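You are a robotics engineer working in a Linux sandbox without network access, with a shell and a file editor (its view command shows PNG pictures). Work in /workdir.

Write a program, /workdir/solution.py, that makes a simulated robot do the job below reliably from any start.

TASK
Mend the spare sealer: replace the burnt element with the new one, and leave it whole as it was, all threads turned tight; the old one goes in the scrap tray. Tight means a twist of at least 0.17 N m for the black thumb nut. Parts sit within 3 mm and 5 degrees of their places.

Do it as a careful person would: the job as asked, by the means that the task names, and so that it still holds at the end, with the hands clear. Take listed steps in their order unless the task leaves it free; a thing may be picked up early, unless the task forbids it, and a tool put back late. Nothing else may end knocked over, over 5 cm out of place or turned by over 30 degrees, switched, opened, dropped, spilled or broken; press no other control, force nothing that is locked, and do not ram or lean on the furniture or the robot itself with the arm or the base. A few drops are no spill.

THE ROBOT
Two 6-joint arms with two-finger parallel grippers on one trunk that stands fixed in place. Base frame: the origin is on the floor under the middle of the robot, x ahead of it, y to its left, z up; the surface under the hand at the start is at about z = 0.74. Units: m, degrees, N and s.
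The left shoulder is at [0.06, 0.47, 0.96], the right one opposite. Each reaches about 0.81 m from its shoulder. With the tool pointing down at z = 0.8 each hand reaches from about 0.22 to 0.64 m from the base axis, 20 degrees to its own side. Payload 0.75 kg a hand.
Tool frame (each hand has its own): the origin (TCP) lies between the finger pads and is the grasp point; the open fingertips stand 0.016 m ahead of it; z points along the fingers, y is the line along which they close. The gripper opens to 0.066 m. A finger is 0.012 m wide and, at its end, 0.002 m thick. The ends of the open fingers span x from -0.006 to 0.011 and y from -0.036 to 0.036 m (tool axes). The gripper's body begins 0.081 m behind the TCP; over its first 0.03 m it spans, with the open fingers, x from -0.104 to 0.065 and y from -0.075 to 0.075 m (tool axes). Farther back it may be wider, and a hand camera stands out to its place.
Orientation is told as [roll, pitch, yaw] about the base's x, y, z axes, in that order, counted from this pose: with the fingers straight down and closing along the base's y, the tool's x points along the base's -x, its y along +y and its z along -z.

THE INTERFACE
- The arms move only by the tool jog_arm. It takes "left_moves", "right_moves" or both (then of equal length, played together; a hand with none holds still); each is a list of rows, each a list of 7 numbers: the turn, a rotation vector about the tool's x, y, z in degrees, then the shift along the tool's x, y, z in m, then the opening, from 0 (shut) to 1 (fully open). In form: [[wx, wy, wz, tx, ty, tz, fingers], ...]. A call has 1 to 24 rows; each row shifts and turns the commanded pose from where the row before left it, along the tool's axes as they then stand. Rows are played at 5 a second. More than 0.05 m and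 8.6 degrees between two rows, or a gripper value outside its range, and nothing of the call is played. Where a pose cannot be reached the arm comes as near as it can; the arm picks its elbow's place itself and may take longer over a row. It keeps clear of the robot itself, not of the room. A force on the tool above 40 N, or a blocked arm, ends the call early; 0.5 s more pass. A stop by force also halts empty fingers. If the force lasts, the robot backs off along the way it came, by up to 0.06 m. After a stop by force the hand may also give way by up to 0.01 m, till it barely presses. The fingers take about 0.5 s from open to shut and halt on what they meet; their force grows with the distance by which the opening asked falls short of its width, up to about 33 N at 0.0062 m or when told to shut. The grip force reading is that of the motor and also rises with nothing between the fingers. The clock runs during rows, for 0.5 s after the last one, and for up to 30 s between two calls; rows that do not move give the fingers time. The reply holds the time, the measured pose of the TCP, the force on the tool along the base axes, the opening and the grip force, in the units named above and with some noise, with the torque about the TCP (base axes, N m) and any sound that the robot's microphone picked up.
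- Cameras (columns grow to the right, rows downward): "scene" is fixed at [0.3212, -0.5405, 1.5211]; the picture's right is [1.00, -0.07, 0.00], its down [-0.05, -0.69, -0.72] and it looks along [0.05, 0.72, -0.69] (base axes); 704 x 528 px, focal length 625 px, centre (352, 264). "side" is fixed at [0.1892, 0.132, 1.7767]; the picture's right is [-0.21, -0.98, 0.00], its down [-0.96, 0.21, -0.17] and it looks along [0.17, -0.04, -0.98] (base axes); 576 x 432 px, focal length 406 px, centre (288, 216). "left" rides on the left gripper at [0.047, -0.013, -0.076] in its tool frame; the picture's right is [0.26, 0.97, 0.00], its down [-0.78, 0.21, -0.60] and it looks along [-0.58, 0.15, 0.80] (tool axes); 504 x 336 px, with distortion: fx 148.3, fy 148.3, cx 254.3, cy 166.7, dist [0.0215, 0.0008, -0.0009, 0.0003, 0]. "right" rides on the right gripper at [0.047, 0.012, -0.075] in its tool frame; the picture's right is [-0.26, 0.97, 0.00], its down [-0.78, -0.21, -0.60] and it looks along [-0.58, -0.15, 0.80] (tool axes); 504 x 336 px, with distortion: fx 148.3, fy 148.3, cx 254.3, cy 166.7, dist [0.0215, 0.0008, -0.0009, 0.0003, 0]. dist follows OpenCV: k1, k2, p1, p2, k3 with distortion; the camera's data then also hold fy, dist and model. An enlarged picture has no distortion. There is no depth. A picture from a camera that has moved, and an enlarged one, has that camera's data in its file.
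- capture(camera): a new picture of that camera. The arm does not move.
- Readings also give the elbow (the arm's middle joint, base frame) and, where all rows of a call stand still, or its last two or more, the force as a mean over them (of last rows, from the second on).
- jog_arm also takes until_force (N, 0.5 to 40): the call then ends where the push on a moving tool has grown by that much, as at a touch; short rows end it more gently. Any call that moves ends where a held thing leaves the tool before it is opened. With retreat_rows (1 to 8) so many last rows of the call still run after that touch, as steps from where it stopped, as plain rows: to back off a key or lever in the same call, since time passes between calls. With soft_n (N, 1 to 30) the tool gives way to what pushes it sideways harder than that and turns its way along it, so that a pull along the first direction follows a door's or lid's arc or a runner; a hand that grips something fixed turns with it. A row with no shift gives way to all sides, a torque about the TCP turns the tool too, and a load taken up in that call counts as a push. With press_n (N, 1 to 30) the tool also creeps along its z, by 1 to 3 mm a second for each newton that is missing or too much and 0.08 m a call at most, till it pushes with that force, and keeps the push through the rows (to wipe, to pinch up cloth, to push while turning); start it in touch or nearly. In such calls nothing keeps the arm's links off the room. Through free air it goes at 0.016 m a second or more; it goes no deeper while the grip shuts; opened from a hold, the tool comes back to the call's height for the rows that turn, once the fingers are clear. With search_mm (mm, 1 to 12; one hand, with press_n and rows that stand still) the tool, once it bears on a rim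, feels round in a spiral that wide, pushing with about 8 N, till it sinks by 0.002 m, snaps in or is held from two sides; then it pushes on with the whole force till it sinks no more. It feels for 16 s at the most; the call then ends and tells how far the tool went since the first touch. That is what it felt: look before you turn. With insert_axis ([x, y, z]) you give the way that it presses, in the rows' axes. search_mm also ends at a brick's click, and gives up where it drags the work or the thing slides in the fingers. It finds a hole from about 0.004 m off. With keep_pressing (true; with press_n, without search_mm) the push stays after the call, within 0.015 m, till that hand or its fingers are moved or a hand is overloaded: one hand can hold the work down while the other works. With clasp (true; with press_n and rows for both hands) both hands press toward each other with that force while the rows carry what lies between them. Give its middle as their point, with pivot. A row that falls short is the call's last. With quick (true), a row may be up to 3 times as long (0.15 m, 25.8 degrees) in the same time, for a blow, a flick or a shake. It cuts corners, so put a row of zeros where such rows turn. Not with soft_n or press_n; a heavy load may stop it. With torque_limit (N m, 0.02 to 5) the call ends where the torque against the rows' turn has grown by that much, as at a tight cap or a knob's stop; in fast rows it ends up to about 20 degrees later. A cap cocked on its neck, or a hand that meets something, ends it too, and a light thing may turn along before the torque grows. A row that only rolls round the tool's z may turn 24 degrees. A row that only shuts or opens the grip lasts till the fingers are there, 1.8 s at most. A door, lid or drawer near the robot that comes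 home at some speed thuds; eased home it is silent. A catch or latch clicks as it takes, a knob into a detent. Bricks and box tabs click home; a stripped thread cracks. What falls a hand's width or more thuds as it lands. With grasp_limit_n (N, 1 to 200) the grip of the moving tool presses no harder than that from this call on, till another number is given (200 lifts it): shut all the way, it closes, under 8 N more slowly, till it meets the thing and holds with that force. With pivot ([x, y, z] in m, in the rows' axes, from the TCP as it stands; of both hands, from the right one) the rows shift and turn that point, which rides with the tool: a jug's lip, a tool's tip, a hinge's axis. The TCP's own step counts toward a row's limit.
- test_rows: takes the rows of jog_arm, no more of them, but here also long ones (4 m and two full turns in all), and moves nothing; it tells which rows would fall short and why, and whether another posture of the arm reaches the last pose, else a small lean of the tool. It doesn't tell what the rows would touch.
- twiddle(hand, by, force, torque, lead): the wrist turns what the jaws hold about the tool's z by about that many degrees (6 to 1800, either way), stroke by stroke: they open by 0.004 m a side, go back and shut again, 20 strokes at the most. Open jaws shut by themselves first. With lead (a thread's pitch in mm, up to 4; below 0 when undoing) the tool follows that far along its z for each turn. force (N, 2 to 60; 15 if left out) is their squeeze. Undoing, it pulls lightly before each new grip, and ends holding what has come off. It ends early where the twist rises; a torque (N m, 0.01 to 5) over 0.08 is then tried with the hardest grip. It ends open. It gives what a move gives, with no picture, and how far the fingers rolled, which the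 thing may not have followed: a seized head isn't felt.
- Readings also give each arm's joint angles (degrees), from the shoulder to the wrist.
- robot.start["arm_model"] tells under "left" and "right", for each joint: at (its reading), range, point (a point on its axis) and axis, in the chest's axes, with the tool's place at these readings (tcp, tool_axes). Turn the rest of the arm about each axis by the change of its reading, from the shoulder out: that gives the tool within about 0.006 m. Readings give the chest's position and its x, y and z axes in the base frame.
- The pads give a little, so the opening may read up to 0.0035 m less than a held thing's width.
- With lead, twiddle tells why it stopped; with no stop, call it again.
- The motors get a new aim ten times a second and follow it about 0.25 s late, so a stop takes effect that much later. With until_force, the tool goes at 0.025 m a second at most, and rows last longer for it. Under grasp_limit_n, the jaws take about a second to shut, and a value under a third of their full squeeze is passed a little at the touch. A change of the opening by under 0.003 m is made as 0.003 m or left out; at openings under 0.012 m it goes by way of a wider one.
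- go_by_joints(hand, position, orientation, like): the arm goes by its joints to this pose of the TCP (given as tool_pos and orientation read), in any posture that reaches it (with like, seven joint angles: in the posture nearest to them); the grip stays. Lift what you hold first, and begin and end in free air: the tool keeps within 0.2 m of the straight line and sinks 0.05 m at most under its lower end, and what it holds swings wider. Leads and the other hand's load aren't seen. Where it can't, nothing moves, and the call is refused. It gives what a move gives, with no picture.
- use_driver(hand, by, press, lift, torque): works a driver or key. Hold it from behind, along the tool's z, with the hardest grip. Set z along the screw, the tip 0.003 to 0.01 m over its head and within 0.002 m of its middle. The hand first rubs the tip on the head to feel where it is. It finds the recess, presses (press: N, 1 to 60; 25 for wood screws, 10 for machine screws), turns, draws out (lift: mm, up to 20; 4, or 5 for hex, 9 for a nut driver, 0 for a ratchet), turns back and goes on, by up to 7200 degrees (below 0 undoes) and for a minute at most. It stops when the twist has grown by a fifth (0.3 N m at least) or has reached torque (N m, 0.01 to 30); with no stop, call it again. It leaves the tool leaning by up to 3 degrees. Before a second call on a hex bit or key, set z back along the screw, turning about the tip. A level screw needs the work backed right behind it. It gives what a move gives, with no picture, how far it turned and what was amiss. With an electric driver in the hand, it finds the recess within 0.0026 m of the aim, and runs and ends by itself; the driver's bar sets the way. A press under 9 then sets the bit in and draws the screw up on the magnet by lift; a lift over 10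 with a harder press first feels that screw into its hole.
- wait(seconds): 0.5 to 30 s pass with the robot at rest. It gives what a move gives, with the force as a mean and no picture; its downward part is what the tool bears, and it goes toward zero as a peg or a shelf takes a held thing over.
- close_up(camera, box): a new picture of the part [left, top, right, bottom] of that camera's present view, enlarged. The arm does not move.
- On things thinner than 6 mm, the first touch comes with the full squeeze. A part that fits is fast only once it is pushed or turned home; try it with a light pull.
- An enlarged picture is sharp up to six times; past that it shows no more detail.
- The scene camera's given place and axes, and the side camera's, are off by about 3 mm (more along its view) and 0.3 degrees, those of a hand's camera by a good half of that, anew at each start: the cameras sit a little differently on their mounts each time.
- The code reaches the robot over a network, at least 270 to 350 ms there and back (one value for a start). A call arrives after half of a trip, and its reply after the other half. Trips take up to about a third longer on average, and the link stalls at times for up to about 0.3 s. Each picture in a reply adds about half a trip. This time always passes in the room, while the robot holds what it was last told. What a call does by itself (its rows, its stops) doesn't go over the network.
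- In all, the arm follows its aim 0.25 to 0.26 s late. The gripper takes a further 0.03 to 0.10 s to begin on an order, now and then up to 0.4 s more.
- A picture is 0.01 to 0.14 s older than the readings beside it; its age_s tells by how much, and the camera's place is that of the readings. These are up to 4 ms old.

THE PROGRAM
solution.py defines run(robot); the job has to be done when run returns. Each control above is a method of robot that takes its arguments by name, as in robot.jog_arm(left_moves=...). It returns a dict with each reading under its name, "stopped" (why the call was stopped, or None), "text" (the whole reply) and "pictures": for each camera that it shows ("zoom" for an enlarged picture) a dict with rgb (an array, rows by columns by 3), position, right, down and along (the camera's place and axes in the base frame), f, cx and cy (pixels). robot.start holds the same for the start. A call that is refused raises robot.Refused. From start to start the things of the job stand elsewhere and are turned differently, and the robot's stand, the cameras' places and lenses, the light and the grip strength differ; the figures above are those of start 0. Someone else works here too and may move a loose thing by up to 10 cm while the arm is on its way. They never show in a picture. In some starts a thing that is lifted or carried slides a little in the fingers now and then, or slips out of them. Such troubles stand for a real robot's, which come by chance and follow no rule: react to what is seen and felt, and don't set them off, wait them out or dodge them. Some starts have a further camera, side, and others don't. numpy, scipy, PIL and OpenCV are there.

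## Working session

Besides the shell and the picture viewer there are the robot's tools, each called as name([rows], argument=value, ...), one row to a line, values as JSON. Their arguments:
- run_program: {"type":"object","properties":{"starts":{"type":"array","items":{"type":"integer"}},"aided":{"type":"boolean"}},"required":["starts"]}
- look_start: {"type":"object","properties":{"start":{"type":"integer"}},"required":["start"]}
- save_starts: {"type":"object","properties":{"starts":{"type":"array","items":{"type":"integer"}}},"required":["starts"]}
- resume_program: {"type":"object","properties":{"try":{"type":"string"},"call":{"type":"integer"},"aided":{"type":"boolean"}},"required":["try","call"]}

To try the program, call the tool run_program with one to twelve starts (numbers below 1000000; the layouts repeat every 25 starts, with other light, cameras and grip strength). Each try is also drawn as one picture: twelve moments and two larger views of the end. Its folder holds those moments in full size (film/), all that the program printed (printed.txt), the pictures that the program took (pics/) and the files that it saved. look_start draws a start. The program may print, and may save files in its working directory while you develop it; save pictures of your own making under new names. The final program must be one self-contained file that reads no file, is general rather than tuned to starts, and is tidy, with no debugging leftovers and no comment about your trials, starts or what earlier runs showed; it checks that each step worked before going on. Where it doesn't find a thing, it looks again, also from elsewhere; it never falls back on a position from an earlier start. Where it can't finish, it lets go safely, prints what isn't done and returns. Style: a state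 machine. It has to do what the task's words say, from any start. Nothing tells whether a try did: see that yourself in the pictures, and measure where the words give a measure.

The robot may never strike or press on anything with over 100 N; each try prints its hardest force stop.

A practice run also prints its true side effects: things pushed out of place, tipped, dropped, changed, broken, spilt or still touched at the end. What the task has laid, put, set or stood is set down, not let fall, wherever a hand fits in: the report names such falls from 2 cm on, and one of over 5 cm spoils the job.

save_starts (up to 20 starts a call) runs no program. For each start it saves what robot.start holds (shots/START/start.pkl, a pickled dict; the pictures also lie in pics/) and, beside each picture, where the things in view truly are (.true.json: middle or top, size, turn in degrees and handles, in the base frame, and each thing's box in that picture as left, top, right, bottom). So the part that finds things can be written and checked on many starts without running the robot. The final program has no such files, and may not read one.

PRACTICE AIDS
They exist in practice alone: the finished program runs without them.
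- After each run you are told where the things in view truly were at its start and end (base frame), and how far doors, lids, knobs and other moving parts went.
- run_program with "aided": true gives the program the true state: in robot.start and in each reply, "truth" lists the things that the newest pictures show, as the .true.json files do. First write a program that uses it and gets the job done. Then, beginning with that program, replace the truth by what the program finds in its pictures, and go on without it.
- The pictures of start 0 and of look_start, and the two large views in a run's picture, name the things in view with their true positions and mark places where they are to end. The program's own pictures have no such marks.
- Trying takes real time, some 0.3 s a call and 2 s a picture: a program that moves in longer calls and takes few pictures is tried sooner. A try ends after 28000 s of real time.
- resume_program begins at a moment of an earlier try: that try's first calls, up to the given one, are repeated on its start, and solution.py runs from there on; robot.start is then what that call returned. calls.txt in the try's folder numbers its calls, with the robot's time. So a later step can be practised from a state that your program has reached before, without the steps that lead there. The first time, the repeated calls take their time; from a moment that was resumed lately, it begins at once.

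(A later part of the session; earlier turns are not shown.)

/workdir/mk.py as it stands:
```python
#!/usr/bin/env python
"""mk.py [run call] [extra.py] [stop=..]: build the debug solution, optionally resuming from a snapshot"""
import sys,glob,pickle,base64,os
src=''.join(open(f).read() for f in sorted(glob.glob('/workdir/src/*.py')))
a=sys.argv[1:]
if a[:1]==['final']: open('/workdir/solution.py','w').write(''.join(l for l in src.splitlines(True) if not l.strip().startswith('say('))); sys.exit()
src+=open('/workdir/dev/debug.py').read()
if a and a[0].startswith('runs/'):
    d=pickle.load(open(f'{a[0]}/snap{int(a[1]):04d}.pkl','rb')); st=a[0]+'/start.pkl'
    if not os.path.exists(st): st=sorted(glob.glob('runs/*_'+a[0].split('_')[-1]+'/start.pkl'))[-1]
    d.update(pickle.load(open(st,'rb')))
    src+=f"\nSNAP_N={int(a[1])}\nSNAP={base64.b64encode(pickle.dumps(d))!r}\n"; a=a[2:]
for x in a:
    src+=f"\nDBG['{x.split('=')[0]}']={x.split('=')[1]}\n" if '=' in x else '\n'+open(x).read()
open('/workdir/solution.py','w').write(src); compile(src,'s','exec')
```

View /tmp/a.png

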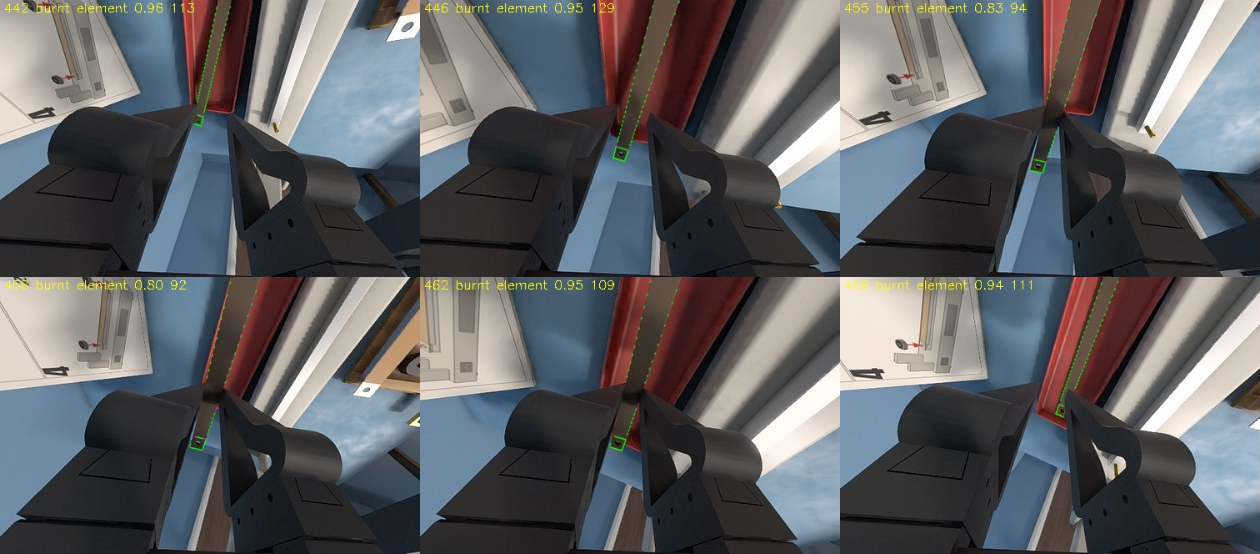

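```bash
cd /workdir && cp -r src bak/src_ctx10 && ./mk.py final && grep -n "say\|DBG\|truth\|pickle\|open(" solution.py; python -m py_compile solution.py && wc -l solution.py && cp solution.py bak/final_candidate2.py && diff bak/final_candidate.py solution.py | head -200
```

```text
1655 solution.py
118,119c118,119
< WHITE, ORANGE, RED, WOOD, BLUE, BLACK = range(6)
< HUES = np.array([(0.1, 0.08), (0.85, 0.5), (1.05, 0.06), (0.66, 0.4), (-0.52, -0.2)])
---
> WHITE, ORANGE, RED, WOOD, BLACK = range(5)
> HUES = np.array([(0.1, 0.06), (0.85, 0.5), (1.05, 0.06), (0.66, 0.4)])
126a127,134
> def white_balance(rgb):
>     """Gains that give the palest parts of a picture the hue of the white things."""
>     pixels = cv2.blur(np.asarray(rgb, np.float32), (3, 3)).reshape(-1, 3)
>     paleness = pixels.min(1) * (pixels.max(1) < 250)
>     cast = np.log(np.median(pixels[paleness >= np.percentile(paleness, 99)], 0) + 1) - np.r_[HUES[WHITE], 0]
>     return np.exp(np.clip(cast.mean() - cast, -0.25, 0.25))
> 
> 
130c138
<     def __init__(self, pic):
---
>     def __init__(self, pic, gains=1.0):
136c144
<         self.smooth = cv2.GaussianBlur(self.rgb.astype(np.float32), (0, 0), 0.7)
---
>         self.smooth = cv2.GaussianBlur(np.float32(self.rgb * gains), (0, 0), 0.7)
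700a709
>         self.gains = {name: white_balance(pic["rgb"]) for name, pic in robot.start["pictures"].items()}
712c721
<         return View(self.call("close_up", camera=camera, box=[float(v) for v in box])["pictures"]["zoom"])
---
>         return View(self.call("close_up", camera=camera, box=[float(v) for v in box])["pictures"]["zoom"], self.gains[camera])
1026c1035
<     """Tool poses in the part's frame by which it can be held, the best first; free is the room (mm) under it.
---
>     """Ranks of holds, the best first: a cant and tool poses, in the part's frame; free is the room (mm) under the part.
1029a1039
>     The later ranks are for a part that lies awkwardly; it follows the hand's cant as the fingers shut.
1030a1041,1044
>     def along(tips, *groups):
>         return [pointing_down(np.array([x, 0, tips + 5 * abs(np.sin(lean))]) * MM, 0, lean, TIPS)
>                 for xs in groups for lean in np.array([0, 10, 20, -10, 30, 38]) * DEG for x in xs]
> 
1032,1035c1046,1050
<         return [nut_grasp(np.zeros(3), 0, lean * DEG) for lean in (0, -10, 10, -20, 20, -29, 29, 38)]
<     tips = 1.5 - np.clip(free, 0, 4)
<     return [pointing_down(np.array([x, 0, tips + 5 * abs(np.sin(lean))]) * MM, 0, lean, TIPS)
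<             for xs in ((38, 26, 50), (60, 12)) for lean in np.array([0, 10, 20, -10, 30, 38]) * DEG for x in xs]
---
>         usual = awkward = [nut_grasp(np.zeros(3), 0, lean * DEG) for lean in (0, -10, 10, -20, 20, -29, 29, 38)]
>     else:
>         usual = along(1.5 - np.clip(free, 0, 4), (38, 26, 50), (60, 12))
>         awkward = along(0.5, (38, 60, 12), (75, -12, -38), (90, -70))
>     return [(np.eye(4), usual)] + [(spin(cant * DEG * EX), awkward) for cant in (0, 10, -10, 18, -18)]
1249,1250c1264,1270
<     def ways(self, arms, part, goal, attempt):
<         """Ways to take the part so that it can be brought to the goal: margin, arm, hold, and the part's pose turned to suit."""
---
>     def way(self, arms, part, goal, attempt):
>         """A way to take the part so that it can be brought to the goal: margin, arm, cant, hold, and the part's pose turned to suit; or None."""
>         def rate(cant, hold, arm):
>             start = pick((self.access(arm, part, T, cant @ hold), T) for T in self.turned(arm, part, part.pose))
>             end = start and self.spot(arm, part, hold, goal, start[1])
>             return end and (min(start[0], end[0]), arm, cant, hold, start[1])
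> 
1252,1257c1272,1276
<         for hold in varied(holds(part, (part.pose[2, 3] - self.scene.floor(part.pose[:3, 3])) / MM), attempt):
<             for arm in arms:
<                 start = pick((self.access(arm, part, T, hold), T) for T in self.turned(arm, part, part.pose))
<                 end = start and self.spot(arm, part, hold, goal, start[1])
<                 if end:
<                     yield min(start[0], end[0]), arm, hold, start[1]
---
>         for cant, rank in holds(part, (part.pose[2, 3] - self.scene.floor(part.pose[:3, 3])) / MM):
>             way = pick(rate(cant, hold, arm) for hold in varied(rank, attempt) for arm in arms)
>             if way:
>                 return way
>         return None
1517c1536
<         way = pick(self.room.ways(self.arms, part, goal, self.troubles))
---
>         way = self.room.way(self.arms, part, goal, self.troubles)
1522c1541,1542
<         _, arm, hold, T = way
---
>         _, arm, cant, hold, T = way
>         grasp = cant @ hold
1525,1528c1545,1548
<         self.close_in(part, lambda: part.pose @ hold, 18, gape(part))
<         arm.settle(shift(z=14 * MM) @ part.pose @ hold, within=1.5)
<         arm.move(part.pose @ hold, pace=4)
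<         arm.settle(part.pose @ hold, tries=2)
---
>         self.close_in(part, lambda: part.pose @ grasp, 18, gape(part))
>         arm.settle(shift(z=14 * MM) @ part.pose @ grasp, within=1.5)
>         arm.move(part.pose @ grasp, pace=4)
>         arm.settle(part.pose @ grasp, tries=2)
1530c1550
<         held = inv(arm.pose) @ part.pose
---
>         held = inv(arm.pose) @ part.pose @ cant
```

run_program(starts=[120008,131011,142013,163014,174015,185016,196017,217018,238019,249020,251021,262022])

```text
start 120008: the program ran to its end; ended at 1613 s after 828 calls; force stops 0; side effects: none; picture: runs/037_start120008/film.png
truly, at the start (base frame, m): spare sealer middle [0.429, 0.115, 0.796], turned -78.0 degrees; new element middle [0.267, 0.06, 0.758], turned -81.0 degrees; jaw cover middle [0.434, 0.091, 0.802], turned -78.0 degrees; black thumb nut middle [0.414, 0.189, 0.814], turned -78.0 degrees; black thumb nut middle [0.454, -0.007, 0.814], turned -78.0 degrees; burnt element middle [0.434, 0.091, 0.803], turned -78.0 degrees; scrap tray top [0.549, 0.117, 0.744], turned -77.0 degrees; spare sealer arm middle [0.389, 0.312, 0.985], turned to 115.0 degrees (shut 0.0, open 115.0); strip rest middle [0.31, 0.066, 0.748], turned -81.0 degrees; scrap tray middle [0.549, 0.117, 0.753], turned -77.0 degrees; folded red t-shirt middle [0.495, -0.18, 0.771], turned -75.0 degrees; folded grey t-shirt middle [0.491, -0.177, 0.75], turned -78.0 degrees; sealer leaflet middle [0.715, 0.176, 0.873], turned -73.0 degrees
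truly, at the end (base frame, m): spare sealer middle [0.428, 0.115, 0.796], turned -79.0 degrees; new element middle [0.433, 0.09, 0.802], turned -79.0 degrees; jaw cover middle [0.434, 0.09, 0.802], turned -79.0 degrees; black thumb nut middle [0.414, 0.188, 0.814], turned -51.0 degrees; black thumb nut middle [0.453, -0.008, 0.814], turned 130.0 degrees; burnt element middle [0.509, 0.105, 0.746], turned -79.0 degrees; scrap tray top [0.511, 0.109, 0.744], turned -80.0 degrees; spare sealer arm middle [0.389, 0.312, 0.985], turned to 115.0 degrees (shut 0.0, open 115.0); yellow t-shirt middle [0.473, -0.431, 0.77], its own corners (two of the hem, then the upper outer ends) [[0.393, -0.429, 0.742], [0.469, -0.462, 0.744], [0.482, -0.517, 0.741], [0.399, -0.358, 0.741]], the middle of its top edge [0.575, -0.432, 0.749], 17% lying open
truly, parts that move: spare sealer arm turns from 0 (shut) to 115 (open) degrees: 115 at the start, 115 to 115 on the way, 115 at the end
Done: the new element is in, the cover is on, both nuts are tight and the old element is in the tray.

start 131011: the program ran to its end; ended at 1757 s after 960 calls; force stops 0; side effects: none; picture: runs/037_start131011/film.png
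truly, at the start (base frame, m): spare sealer middle [0.467, -0.069, 0.796], turned -91.0 degrees; new element middle [0.288, -0.046, 0.758], turned -97.0 degrees; jaw cover middle [0.467, -0.094, 0.802], turned -91.0 degrees; black thumb nut middle [0.468, 0.006, 0.814], turned -91.0 degrees; black thumb nut middle [0.465, -0.194, 0.814], turned -91.0 degrees; scrap tray top [0.589, -0.103, 0.744], turned -94.0 degrees; spare sealer arm middle [0.471, 0.132, 0.985], turned to 115.0 degrees (shut 0.0, open 115.0); strip rest middle [0.332, -0.051, 0.748], turned -97.0 degrees; folded red t-shirt middle [0.446, -0.369, 0.771], turned -93.0 degrees; folded grey t-shirt middle [0.443, -0.365, 0.75], turned -96.0 degrees; scrap tray middle [0.589, -0.103, 0.753], turned -94.0 degrees; yellow t-shirt middle [0.348, -0.602, 0.77], its own corners (two of the hem, then the upper outer ends) [[0.273, -0.575, 0.742], [0.335, -0.629, 0.744], [0.33, -0.686, 0.741], [0.3, -0.509, 0.741]], the middle of its top edge [0.444, -0.634, 0.749], 17% lying open
truly, at the end (base frame, m): spare sealer middle [0.464, -0.07, 0.796], turned -91.0 degrees; new element middle [0.463, -0.096, 0.802], turned -91.0 degrees; jaw cover middle [0.464, -0.095, 0.802], turned -91.0 degrees; black thumb nut middle [0.466, 0.005, 0.814], turned 52.0 degrees; black thumb nut middle [0.461, -0.195, 0.814], turned -93.0 degrees; burnt element middle [0.551, -0.11, 0.746], turned -90.0 degrees; scrap tray top [0.549, -0.1, 0.744], turned -90.0 degrees; yellow t-shirt middle [0.348, -0.602, 0.77], its own corners (two of the hem, then the upper outer ends) [[0.273, -0.575, 0.742], [0.335, -0.629, 0.744], [0.33, -0.686, 0.741], [0.3, -0.509, 0.741]], the middle of its top edge [0.444, -0.634, 0.749],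 17% lying open; folded red t-shirt middle [0.446, -0.369, 0.771], turned -93.0 degrees; folded grey t-shirt middle [0.443, -0.365, 0.75], turned -96.0 degrees
truly, parts that move: spare sealer arm turns from 0 (shut) to 115 (open) degrees: 115 at the start, 115 to 115 on the way, 115 at the end
Done: the new element is in, the cover is on, both nuts are tight and the old element is in the tray.

start 142013: the program ran to its end; ended at 1712 s after 975 calls; force stops 0; side effects: none; picture: runs/037_start142013/film.png
truly, at the start (base frame, m): spare sealer middle [0.464, -0.011, 0.796], turned -93.0 degrees; new element middle [0.306, 0.062, 0.758], turned -97.0 degrees; jaw cover middle [0.463, -0.036, 0.802], turned -93.0 degrees; black thumb nut middle [0.468, 0.064, 0.814], turned -93.0 degrees; black thumb nut middle [0.458, -0.136, 0.814], turned -93.0 degrees; scrap tray top [0.584, -0.063, 0.744], turned -94.0 degrees; spare sealer arm middle [0.474, 0.19, 0.985], turned to 115.0 degrees (shut 0.0, open 115.0); strip rest middle [0.35, 0.056, 0.748], turned -97.0 degrees; folded red t-shirt middle [0.443, -0.33, 0.771], turned -93.0 degrees; folded grey t-shirt middle [0.441, -0.326, 0.75], turned -95.0 degrees; scrap tray middle [0.584, -0.063, 0.753], turned -94.0 degrees
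truly, at the end (base frame, m): spare sealer middle [0.463, -0.012, 0.796], turned -93.0 degrees; new element middle [0.463, -0.037, 0.802], turned -93.0 degrees; jaw cover middle [0.462, -0.038, 0.802], turned -93.0 degrees; black thumb nut middle [0.467, 0.062, 0.814], turned -133.0 degrees; black thumb nut middle [0.457, -0.137, 0.814], turned 155.0 degrees; burnt element middle [0.547, -0.071, 0.746], turned -94.0 degrees; scrap tray top [0.542, -0.064, 0.744], turned -97.0 degrees; yellow t-shirt middle [0.349, -0.563, 0.77], its own corners (two of the hem, then the upper outer ends) [[0.273, -0.537, 0.742], [0.336, -0.591, 0.744], [0.331, -0.648, 0.741], [0.299, -0.471, 0.741]], the middle of its top edge [0.445, -0.595, 0.749], 17% lying open; folded red t-shirt middle [0.443, -0.33, 0.771], turned -93.0 degrees; folded grey t-shirt middle [0.441, -0.326, 0.75], turned -95.0 degrees; spare sealer arm middle [0.474, 0.188, 0.985], turned to 115.0 degrees (shut 0.0, open 115.0)
truly, parts that move: spare sealer arm turns from 0 (shut) to 115 (open) degrees: 115 at the start, 115 to 115 on the way, 115 at the end
Done: the new element is in, the cover is on, both nuts are tight and the old element is in the tray.

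start 163014: the program ran to its end; ended at 1716 s after 918 calls; force stops 0; side effects: none; picture: runs/037_start163014/film.png
truly, at the start (base frame, m): spare sealer middle [0.473, 0.106, 0.796], turned -77.0 degrees; new element middle [0.306, -0.031, 0.758], turned -79.0 degrees; jaw cover middle [0.478, 0.082, 0.802], turned -77.0 degrees; black thumb nut middle [0.456, 0.179, 0.814], turned -77.0 degrees; black thumb nut middle [0.5, -0.016, 0.814], turned -77.0 degrees; burnt element middle [0.478, 0.082, 0.802], turned -77.0 degrees; scrap tray top [0.588, 0.085, 0.744], turned -80.0 degrees; spare sealer arm middle [0.429, 0.302, 0.985], turned to 115.0 degrees (shut 0.0, open 115.0); strip rest middle [0.35, -0.023, 0.748], turned -79.0 degrees; folded red t-shirt middle [0.518, -0.209, 0.771], turned -78.0 degrees; folded grey t-shirt middle [0.514, -0.206, 0.75], turned -81.0 degrees; scrap tray middle [0.588, 0.085, 0.753], turned -80.0 degrees
truly, at the end (base frame, m): spare sealer middle [0.471, 0.106, 0.796], turned -78.0 degrees; new element middle [0.476, 0.081, 0.802], turned -78.0 degrees; jaw cover middle [0.476, 0.082, 0.802], turned -78.0 degrees; black thumb nut middle [0.454, 0.179, 0.814], turned 98.0 degrees; black thumb nut middle [0.497, -0.016, 0.814], turned -124.0 degrees; burnt element middle [0.563, 0.093, 0.746], turned -77.0 degrees; scrap tray top [0.554, 0.08, 0.744], turned -77.0 degrees; spare sealer arm middle [0.427, 0.302, 0.985], turned to 115.0 degrees (shut 0.0, open 115.0); yellow t-shirt middle [0.483, -0.459, 0.77], its own corners (two of the hem, then the upper outer ends) [[0.403, -0.452, 0.742], [0.477, -0.488, 0.744], [0.487, -0.545, 0.741], [0.413, -0.381, 0.741]], the middle of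 its top edge [0.584, -0.465, 0.749], 17% lying open
truly, parts that move: spare sealer arm turns from 0 (shut) to 115 (open) degrees: 115 at the start, 115 to 115 on the way, 115 at the end
Done: the new element is in, the cover is on, both nuts are tight and the old element is in the tray.

start 174015: the program ran to its end; ended at 1755 s after 973 calls; force stops 0; side effects: none; picture: runs/037_start174015/film.png
truly, at the start (base frame, m): spare sealer middle [0.51, -0.105, 0.796], turned -105.0 degrees; new element middle [0.317, -0.059, 0.758], turned -104.0 degrees; jaw cover middle [0.503, -0.129, 0.802], turned -105.0 degrees; black thumb nut middle [0.529, -0.033, 0.814], turned -105.0 degrees; black thumb nut middle [0.478, -0.226, 0.814], turned -105.0 degrees; scrap tray top [0.616, -0.156, 0.744], turned -103.0 degrees; spare sealer arm middle [0.561, 0.089, 0.985], turned to 115.0 degrees (shut 0.0, open 115.0); strip rest middle [0.36, -0.069, 0.748], turned -104.0 degrees; folded red t-shirt middle [0.435, -0.398, 0.771], turned -102.0 degrees; folded grey t-shirt middle [0.433, -0.394, 0.75], turned -104.0 degrees; scrap tray middle [0.616, -0.156, 0.753], turned -103.0 degrees
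truly, at the end (base frame, m): spare sealer middle [0.506, -0.106, 0.796], turned -106.0 degrees; new element middle [0.499, -0.13, 0.802], turned -106.0 degrees; jaw cover middle [0.5, -0.129, 0.802], turned -106.0 degrees; black thumb nut middle [0.527, -0.034, 0.814], turned 7.0 degrees; black thumb nut middle [0.471, -0.226, 0.814], turned -121.0 degrees; burnt element middle [0.579, -0.154, 0.746], turned -106.0 degrees; scrap tray top [0.578, -0.149, 0.744], turned -109.0 degrees; yellow t-shirt middle [0.305, -0.614, 0.77], its own corners (two of the hem, then the upper outer ends) [[0.234, -0.576, 0.742], [0.288, -0.639, 0.744], [0.274, -0.695, 0.741], [0.271, -0.515, 0.741]], the middle of its top edge [0.396, -0.66, 0.749], 17% lying open; folded red t-shirt middle [0.435, -0.398, 0.771], turned -102.0 degrees; folded grey t-shirt middle [0.433, -0.394, 0.75], turned -104.0 degrees
truly, parts that move: spare sealer arm turns from 0 (shut) to 115 (open) degrees: 115 at the start, 115 to 115 on the way, 115 at the end
take: the rear nut is not where it was
take: the rear nut is not where it was
Done: the new element is in, the cover is on, both nuts are tight and the old element is in the tray.

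start 185016: the program ran to its end; ended at 1629 s after 896 calls; force stops 0; side effects: none; picture: runs/037_start185016/film.png
truly, at the start (base frame, m): spare sealer middle [0.485, -0.093, 0.796], turned -98.0 degrees; new element middle [0.31, -0.111, 0.758], turned -99.0 degrees; jaw cover middle [0.481, -0.118, 0.802], turned -98.0 degrees; black thumb nut middle [0.496, -0.019, 0.814], turned -98.0 degrees; black thumb nut middle [0.467, -0.217, 0.814], turned -98.0 degrees; burnt element middle [0.481, -0.118, 0.802], turned -98.0 degrees; scrap tray top [0.605, -0.129, 0.744], turned -95.0 degrees; spare sealer arm middle [0.515, 0.105, 0.985], turned to 115.0 degrees (shut 0.0, open 115.0); strip rest middle [0.354, -0.118, 0.748], turned -99.0 degrees; folded red t-shirt middle [0.459, -0.394, 0.771], turned -94.0 degrees; folded grey t-shirt middle [0.456, -0.39, 0.75], turned -96.0 degrees; scrap tray middle [0.605, -0.129, 0.753], turned -95.0 degrees
truly, at the end (base frame, m): spare sealer middle [0.482, -0.094, 0.796], turned -99.0 degrees; new element middle [0.478, -0.118, 0.802], turned -99.0 degrees; jaw cover middle [0.479, -0.118, 0.802], turned -100.0 degrees; black thumb nut middle [0.495, -0.02, 0.814], turned 60.0 degrees; black thumb nut middle [0.462, -0.217, 0.814], turned -111.0 degrees; burnt element middle [0.569, -0.137, 0.746], turned -108.0 degrees; scrap tray top [0.567, -0.128, 0.744], turned -102.0 degrees; yellow t-shirt middle [0.359, -0.625, 0.77], its own corners (two of the hem, then the upper outer ends) [[0.283, -0.597, 0.742], [0.345, -0.652, 0.744], [0.339, -0.709, 0.741], [0.312, -0.531, 0.741]], the middle of its top edge [0.454, -0.658, 0.749], 17% lying open; folded red t-shirt middle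 [0.459, -0.394, 0.771], turned -94.0 degrees; folded grey t-shirt middle [0.456, -0.39, 0.75], turned -96.0 degrees
truly, parts that move: spare sealer arm turns from 0 (shut) to 115 (open) degrees: 115 at the start, 115 to 115 on the way, 115 at the end
Done: the new element is in, the cover is on, both nuts are tight and the old element is in the tray.

start 196017: the program ran to its end; ended at 708 s after 350 calls; force stops 0; side effects: none; picture: runs/037_start196017/film.png
truly, at the start (base frame, m): spare sealer middle [0.449, 0.113, 0.796], turned -75.0 degrees; new element middle [0.287, 0.084, 0.758], turned -73.0 degrees; jaw cover middle [0.456, 0.089, 0.802], turned -75.0 degrees; black thumb nut middle [0.43, 0.186, 0.814], turned -75.0 degrees; black thumb nut middle [0.482, -0.008, 0.814], turned -75.0 degrees; scrap tray top [0.557, 0.109, 0.744], turned -77.0 degrees; spare sealer arm middle [0.397, 0.307, 0.985], turned to 115.0 degrees (shut 0.0, open 115.0); strip rest middle [0.329, 0.097, 0.748], turned -73.0 degrees; folded red t-shirt middle [0.501, -0.188, 0.771], turned -75.0 degrees; folded grey t-shirt middle [0.498, -0.185, 0.75], turned -78.0 degrees; scrap tray middle [0.557, 0.109, 0.753], turned -77.0 degrees; sealer leaflet middle [0.732, 0.141, 0.873], turned -69.0 degrees
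truly, at the end (base frame, m): spare sealer middle [0.445, 0.111, 0.796], turned -77.0 degrees; new element middle [0.287, 0.084, 0.758], turned -73.0 degrees; jaw cover middle [0.451, 0.086, 0.802], turned -77.0 degrees; black thumb nut middle [0.327, 0.133, 0.752], turned -34.0 degrees; black thumb nut middle [0.33, 0.077, 0.752], turned -44.0 degrees; burnt element middle [0.451, 0.087, 0.802], turned -77.0 degrees; scrap tray top [0.557, 0.109, 0.744], turned -77.0 degrees; spare sealer arm middle [0.399, 0.307, 0.985], turned to 115.0 degrees (shut 0.0, open 115.0); yellow t-shirt middle [0.48, -0.439, 0.77], its own corners (two of the hem, then the upper outer ends) [[0.399, -0.437, 0.742], [0.476, -0.469, 0.744], [0.488, -0.525, 0.741], [0.406, -0.365, 0.741]], the middle of its top edge [0.581, -0.44, 0.749], 17% lying open
truly, parts that move: spare sealer arm turns from 0 (shut) to 115 (open) degrees: 115 at the start, 115 to 115 on the way, 115 at the end
set_down: the left hand cannot bring the cover to the strip rest
set_down: the left hand cannot bring the cover to the strip rest
set_down: the left hand cannot bring the cover to the strip rest
set_down: the left hand cannot bring the cover to the strip rest
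set_down: the left hand cannot bring the cover to the strip rest
set_down: the left hand cannot bring the cover to the strip rest
set_down: the left hand cannot bring the cover to the strip rest
set_down: the left hand cannot bring the cover to the strip rest
set_down: the left hand cannot bring the cover to the strip rest
set_down: the left hand cannot bring the cover to the strip rest
Not done: cover to the strip rest
Not done: burnt element to the scrap tray
Not done: new element to the sealer
Not done: cover to the sealer
Not done: rear nut to the sealer
Not done: front nut to the sealer

start 217018: the program ran to its end; ended at 1703 s after 939 calls; force stops 0; side effects: none; picture: runs/037_start217018/film.png
truly, at the start (base frame, m): spare sealer middle [0.517, 0.137, 0.796], turned -92.0 degrees; new element middle [0.342, 0.089, 0.758], turned -94.0 degrees; jaw cover middle [0.516, 0.112, 0.802], turned -92.0 degrees; black thumb nut middle [0.519, 0.212, 0.814], turned -92.0 degrees; black thumb nut middle [0.512, 0.012, 0.814], turned -92.0 degrees; scrap tray top [0.625, 0.097, 0.744], turned -87.0 degrees; spare sealer arm middle [0.524, 0.337, 0.985], turned to 115.0 degrees (shut 0.0, open 115.0); strip rest middle [0.386, 0.086, 0.748], turned -94.0 degrees; folded red t-shirt middle [0.516, -0.185, 0.771], turned -86.0 degrees; folded grey t-shirt middle [0.513, -0.181, 0.75], turned -89.0 degrees; scrap tray middle [0.625, 0.097, 0.753], turned -87.0 degrees
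truly, at the end (base frame, m): spare sealer middle [0.514, 0.137, 0.796], turned -93.0 degrees; new element middle [0.513, 0.111, 0.802], turned -93.0 degrees; jaw cover middle [0.513, 0.111, 0.802], turned -93.0 degrees; black thumb nut middle [0.519, 0.212, 0.814], turned -144.0 degrees; black thumb nut middle [0.508, 0.012, 0.814], turned 173.0 degrees; burnt element middle [0.636, 0.11, 0.746], turned -88.0 degrees; scrap tray top [0.624, 0.097, 0.744], turned -87.0 degrees; yellow t-shirt middle [0.449, -0.427, 0.77], its own corners (two of the hem, then the upper outer ends) [[0.37, -0.41, 0.742], [0.439, -0.456, 0.744], [0.441, -0.513, 0.741], [0.389, -0.341, 0.741]], the middle of its top edge [0.548, -0.447, 0.749], 17% lying open; spare sealer arm middle [0.525, 0.337, 0.985], turned to 115.0 degrees (shut 0.0, open 115.0)
truly, parts that move: spare sealer arm turns from 0 (shut) to 115 (open) degrees: 115 at the start, 115 to 115 on the way, 115 at the end
take: the rear nut is not where it was
Done: the new element is in, the cover is on, both nuts are tight and the old element is in the tray.

start 238019: the program ran to its end; ended at 1789 s after 980 calls; force stops 0; side effects: none; picture: runs/037_start238019/film.png
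truly, at the start (base frame, m): spare sealer middle [0.481, 0.085, 0.796], turned -88.0 degrees; new element middle [0.316, 0.038, 0.758], turned -97.0 degrees; jaw cover middle [0.482, 0.06, 0.802], turned -88.0 degrees; black thumb nut middle [0.478, 0.16, 0.814], turned -88.0 degrees; black thumb nut middle [0.486, -0.04, 0.814], turned -88.0 degrees; scrap tray top [0.611, 0.066, 0.744], turned -88.0 degrees; spare sealer arm middle [0.474, 0.286, 0.985], turned to 115.0 degrees (shut 0.0, open 115.0); strip rest middle [0.36, 0.032, 0.748], turned -97.0 degrees; folded red t-shirt middle [0.497, -0.214, 0.771], turned -87.0 degrees; folded grey t-shirt middle [0.494, -0.21, 0.75], turned -90.0 degrees; scrap tray middle [0.611, 0.066, 0.753], turned -88.0 degrees; yellow t-shirt middle [0.425, -0.456, 0.77], its own corners (two of the hem, then the upper outer ends) [[0.347, -0.437, 0.742], [0.415, -0.484, 0.744], [0.415, -0.541, 0.741], [0.367, -0.368, 0.741]], the middle of its top edge [0.524, -0.477, 0.749], 17% lying open
truly, at the end (base frame, m): spare sealer middle [0.477, 0.086, 0.796], turned -88.0 degrees; new element middle [0.479, 0.06, 0.802], turned -88.0 degrees; jaw cover middle [0.478, 0.062, 0.802], turned -88.0 degrees; black thumb nut middle [0.475, 0.161, 0.814], turned 45.0 degrees; black thumb nut middle [0.481, -0.039, 0.814], turned 143.0 degrees; burnt element middle [0.616, 0.077, 0.746], turned -92.0 degrees; scrap tray top [0.609, 0.066, 0.744], turned -88.0 degrees; yellow t-shirt middle [0.425, -0.456, 0.77], its own corners (two of the hem, then the upper outer ends) [[0.347, -0.437, 0.742], [0.415, -0.484, 0.744], [0.415, -0.541, 0.741], [0.367, -0.368, 0.741]], the middle of its top edge [0.524, -0.477, 0.749], 17% lying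 open; spare sealer arm middle [0.472, 0.287, 0.985], turned to 115.0 degrees (shut 0.0, open 115.0)
truly, parts that move: spare sealer arm turns from 0 (shut) to 115 (open) degrees: 115 at the start, 115 to 115 on the way, 115 at the end
Done: the new element is in, the cover is on, both nuts are tight and the old element is in the tray.

start 249020: the program ran to its end; ended at 1774 s after 950 calls; force stops 0; side effects: none; picture: runs/037_start249020/film.png
truly, at the start (base frame, m): spare sealer middle [0.444, -0.043, 0.796], turned -91.0 degrees; new element middle [0.287, -0.011, 0.758], turned -90.0 degrees; jaw cover middle [0.444, -0.068, 0.802], turned -91.0 degrees; black thumb nut middle [0.446, 0.032, 0.814], turned -91.0 degrees; black thumb nut middle [0.441, -0.168, 0.814], turned -91.0 degrees; burnt element middle [0.444, -0.068, 0.802], turned -91.0 degrees; scrap tray top [0.569, -0.095, 0.744], turned -91.0 degrees; spare sealer arm middle [0.448, 0.158, 0.985], turned to 115.0 degrees (shut 0.0, open 115.0); strip rest middle [0.331, -0.011, 0.748], turned -90.0 degrees; folded red t-shirt middle [0.443, -0.37, 0.771], turned -89.0 degrees; folded grey t-shirt middle [0.441, -0.366, 0.75], turned -92.0 degrees; scrap tray middle [0.569, -0.095, 0.753], turned -91.0 degrees
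truly, at the end (base frame, m): spare sealer middle [0.437, -0.045, 0.796], turned -92.0 degrees; new element middle [0.436, -0.069, 0.802], turned -92.0 degrees; jaw cover middle [0.436, -0.07, 0.802], turned -93.0 degrees; black thumb nut middle [0.44, 0.03, 0.814], turned -147.0 degrees; black thumb nut middle [0.432, -0.17, 0.814], turned -31.0 degrees; burnt element middle [0.522, -0.101, 0.746], turned -88.0 degrees; scrap tray top [0.525, -0.096, 0.744], turned -93.0 degrees; yellow t-shirt middle [0.362, -0.608, 0.77], its own corners (two of the hem, then the upper outer ends) [[0.284, -0.586, 0.742], [0.35, -0.636, 0.744], [0.349, -0.694, 0.741], [0.308, -0.518, 0.741]], the middle of its top edge [0.46, -0.634, 0.749], 17% lying open; folded red t-shirt middle [0.443, -0.37, 0.771], turned -89.0 degrees; folded grey t-shirt middle [0.441, -0.366, 0.75], turned -92.0 degrees; spare sealer arm middle [0.446, 0.155, 0.985], turned to 115.0 degrees (shut 0.0, open 115.0)
truly, parts that move: spare sealer arm turns from 0 (shut) to 115 (open) degrees: 115 at the start, 115 to 115 on the way, 115 at the end
Done: the new element is in, the cover is on, both nuts are tight and the old element is in the tray.

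start 251021: the program ran to its end; ended at 1717 s after 894 calls; force stops 0; side effects: none; picture: runs/037_start251021/film.png
truly, at the start (base frame, m): spare sealer middle [0.446, 0.055, 0.796], turned -77.0 degrees; new element middle [0.272, 0.035, 0.758], turned -81.0 degrees; jaw cover middle [0.451, 0.03, 0.802], turned -77.0 degrees; black thumb nut middle [0.429, 0.128, 0.814], turned -77.0 degrees; black thumb nut middle [0.474, -0.067, 0.814], turned -77.0 degrees; scrap tray top [0.56, 0.042, 0.744], turned -78.0 degrees; spare sealer arm middle [0.4, 0.25, 0.985], turned to 115.0 degrees (shut 0.0, open 115.0); strip rest middle [0.316, 0.042, 0.748], turned -81.0 degrees; folded red t-shirt middle [0.5, -0.254, 0.771], turned -76.0 degrees; folded grey t-shirt middle [0.496, -0.251, 0.75], turned -79.0 degrees; scrap tray middle [0.56, 0.042, 0.753], turned -78.0 degrees
truly, at the end (base frame, m): spare sealer middle [0.443, 0.055, 0.796], turned -78.0 degrees; new element middle [0.448, 0.029, 0.802], turned -78.0 degrees; jaw cover middle [0.447, 0.031, 0.802], turned -78.0 degrees; black thumb nut middle [0.427, 0.128, 0.814], turned -42.0 degrees; black thumb nut middle [0.469, -0.067, 0.814], turned -104.0 degrees; burnt element middle [0.539, 0.05, 0.746], turned -75.0 degrees; scrap tray top [0.531, 0.037, 0.744], turned -75.0 degrees; spare sealer arm middle [0.4, 0.251, 0.985], turned to 115.0 degrees (shut 0.0, open 115.0); yellow t-shirt middle [0.473, -0.505, 0.77], its own corners (two of the hem, then the upper outer ends) [[0.393, -0.501, 0.742], [0.469, -0.535, 0.744], [0.48, -0.591, 0.741], [0.401, -0.43, 0.741]], the middle of its top edge [0.575, -0.508, 0.749], 17% lying open
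truly, parts that move: spare sealer arm turns from 0 (shut) to 115 (open) degrees: 115 at the start, 115 to 115 on the way, 115 at the end
take: the left hand was stopped in row 5 (left hand): the held thing left the tool; the commanded pose is now the measured one
Done: the new element is in, the cover is on, both nuts are tight and the old element is in the tray.

start 262022: the program ran to its end; ended at 1820 s after 1032 calls; force stops 0; side effects: none; picture: runs/037_start262022/film.png
truly, at the start (base frame, m): spare sealer middle [0.482, -0.046, 0.796], turned -84.0 degrees; new element middle [0.298, 0.001, 0.758], turned -79.0 degrees; jaw cover middle [0.485, -0.071, 0.802], turned -84.0 degrees; black thumb nut middle [0.474, 0.029, 0.814], turned -84.0 degrees; black thumb nut middle [0.496, -0.17, 0.814], turned -84.0 degrees; burnt element middle [0.485, -0.071, 0.802], turned -84.0 degrees; scrap tray top [0.602, -0.052, 0.744], turned -83.0 degrees; spare sealer arm middle [0.461, 0.154, 0.985], turned to 115.0 degrees (shut 0.0, open 115.0); strip rest middle [0.341, 0.01, 0.748], turned -79.0 degrees; folded red t-shirt middle [0.515, -0.341, 0.771], turned -82.0 degrees; folded grey t-shirt middle [0.512, -0.338, 0.75], turned -84.0 degrees; scrap tray middle [0.602, -0.052, 0.753], turned -83.0 degrees
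truly, at the end (base frame, m): spare sealer middle [0.48, -0.048, 0.796], turned -84.0 degrees; new element middle [0.483, -0.073, 0.802], turned -83.0 degrees; jaw cover middle [0.483, -0.072, 0.802], turned -83.0 degrees; black thumb nut middle [0.472, 0.027, 0.814], turned -100.0 degrees; black thumb nut middle [0.494, -0.172, 0.814], turned -37.0 degrees; burnt element middle [0.572, -0.046, 0.746], turned -84.0 degrees; scrap tray top [0.567, -0.059, 0.744], turned -87.0 degrees; yellow t-shirt middle [0.466, -0.589, 0.77], its own corners (two of the hem, then the upper outer ends) [[0.387, -0.577, 0.742], [0.459, -0.618, 0.744], [0.465, -0.675, 0.741], [0.4, -0.507, 0.741]], the middle of its top edge [0.567, -0.601, 0.749], 17% lying open; folded red t-shirt middle [0.515, -0.341, 0.771], turned -82.0 degrees; folded grey t-shirt middle [0.512, -0.338, 0.75], turned -84.0 degrees; spare sealer arm middle [0.458, 0.152, 0.985], turned to 115.0 degrees (shut 0.0, open 115.0)
truly, parts that move: spare sealer arm turns from 0 (shut) to 115 (open) degrees: 115 at the start, 115 to 115 on the way, 115 at the end
Done: the new element is in, the cover is on, both nuts are tight and the old element is in the tray.
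```

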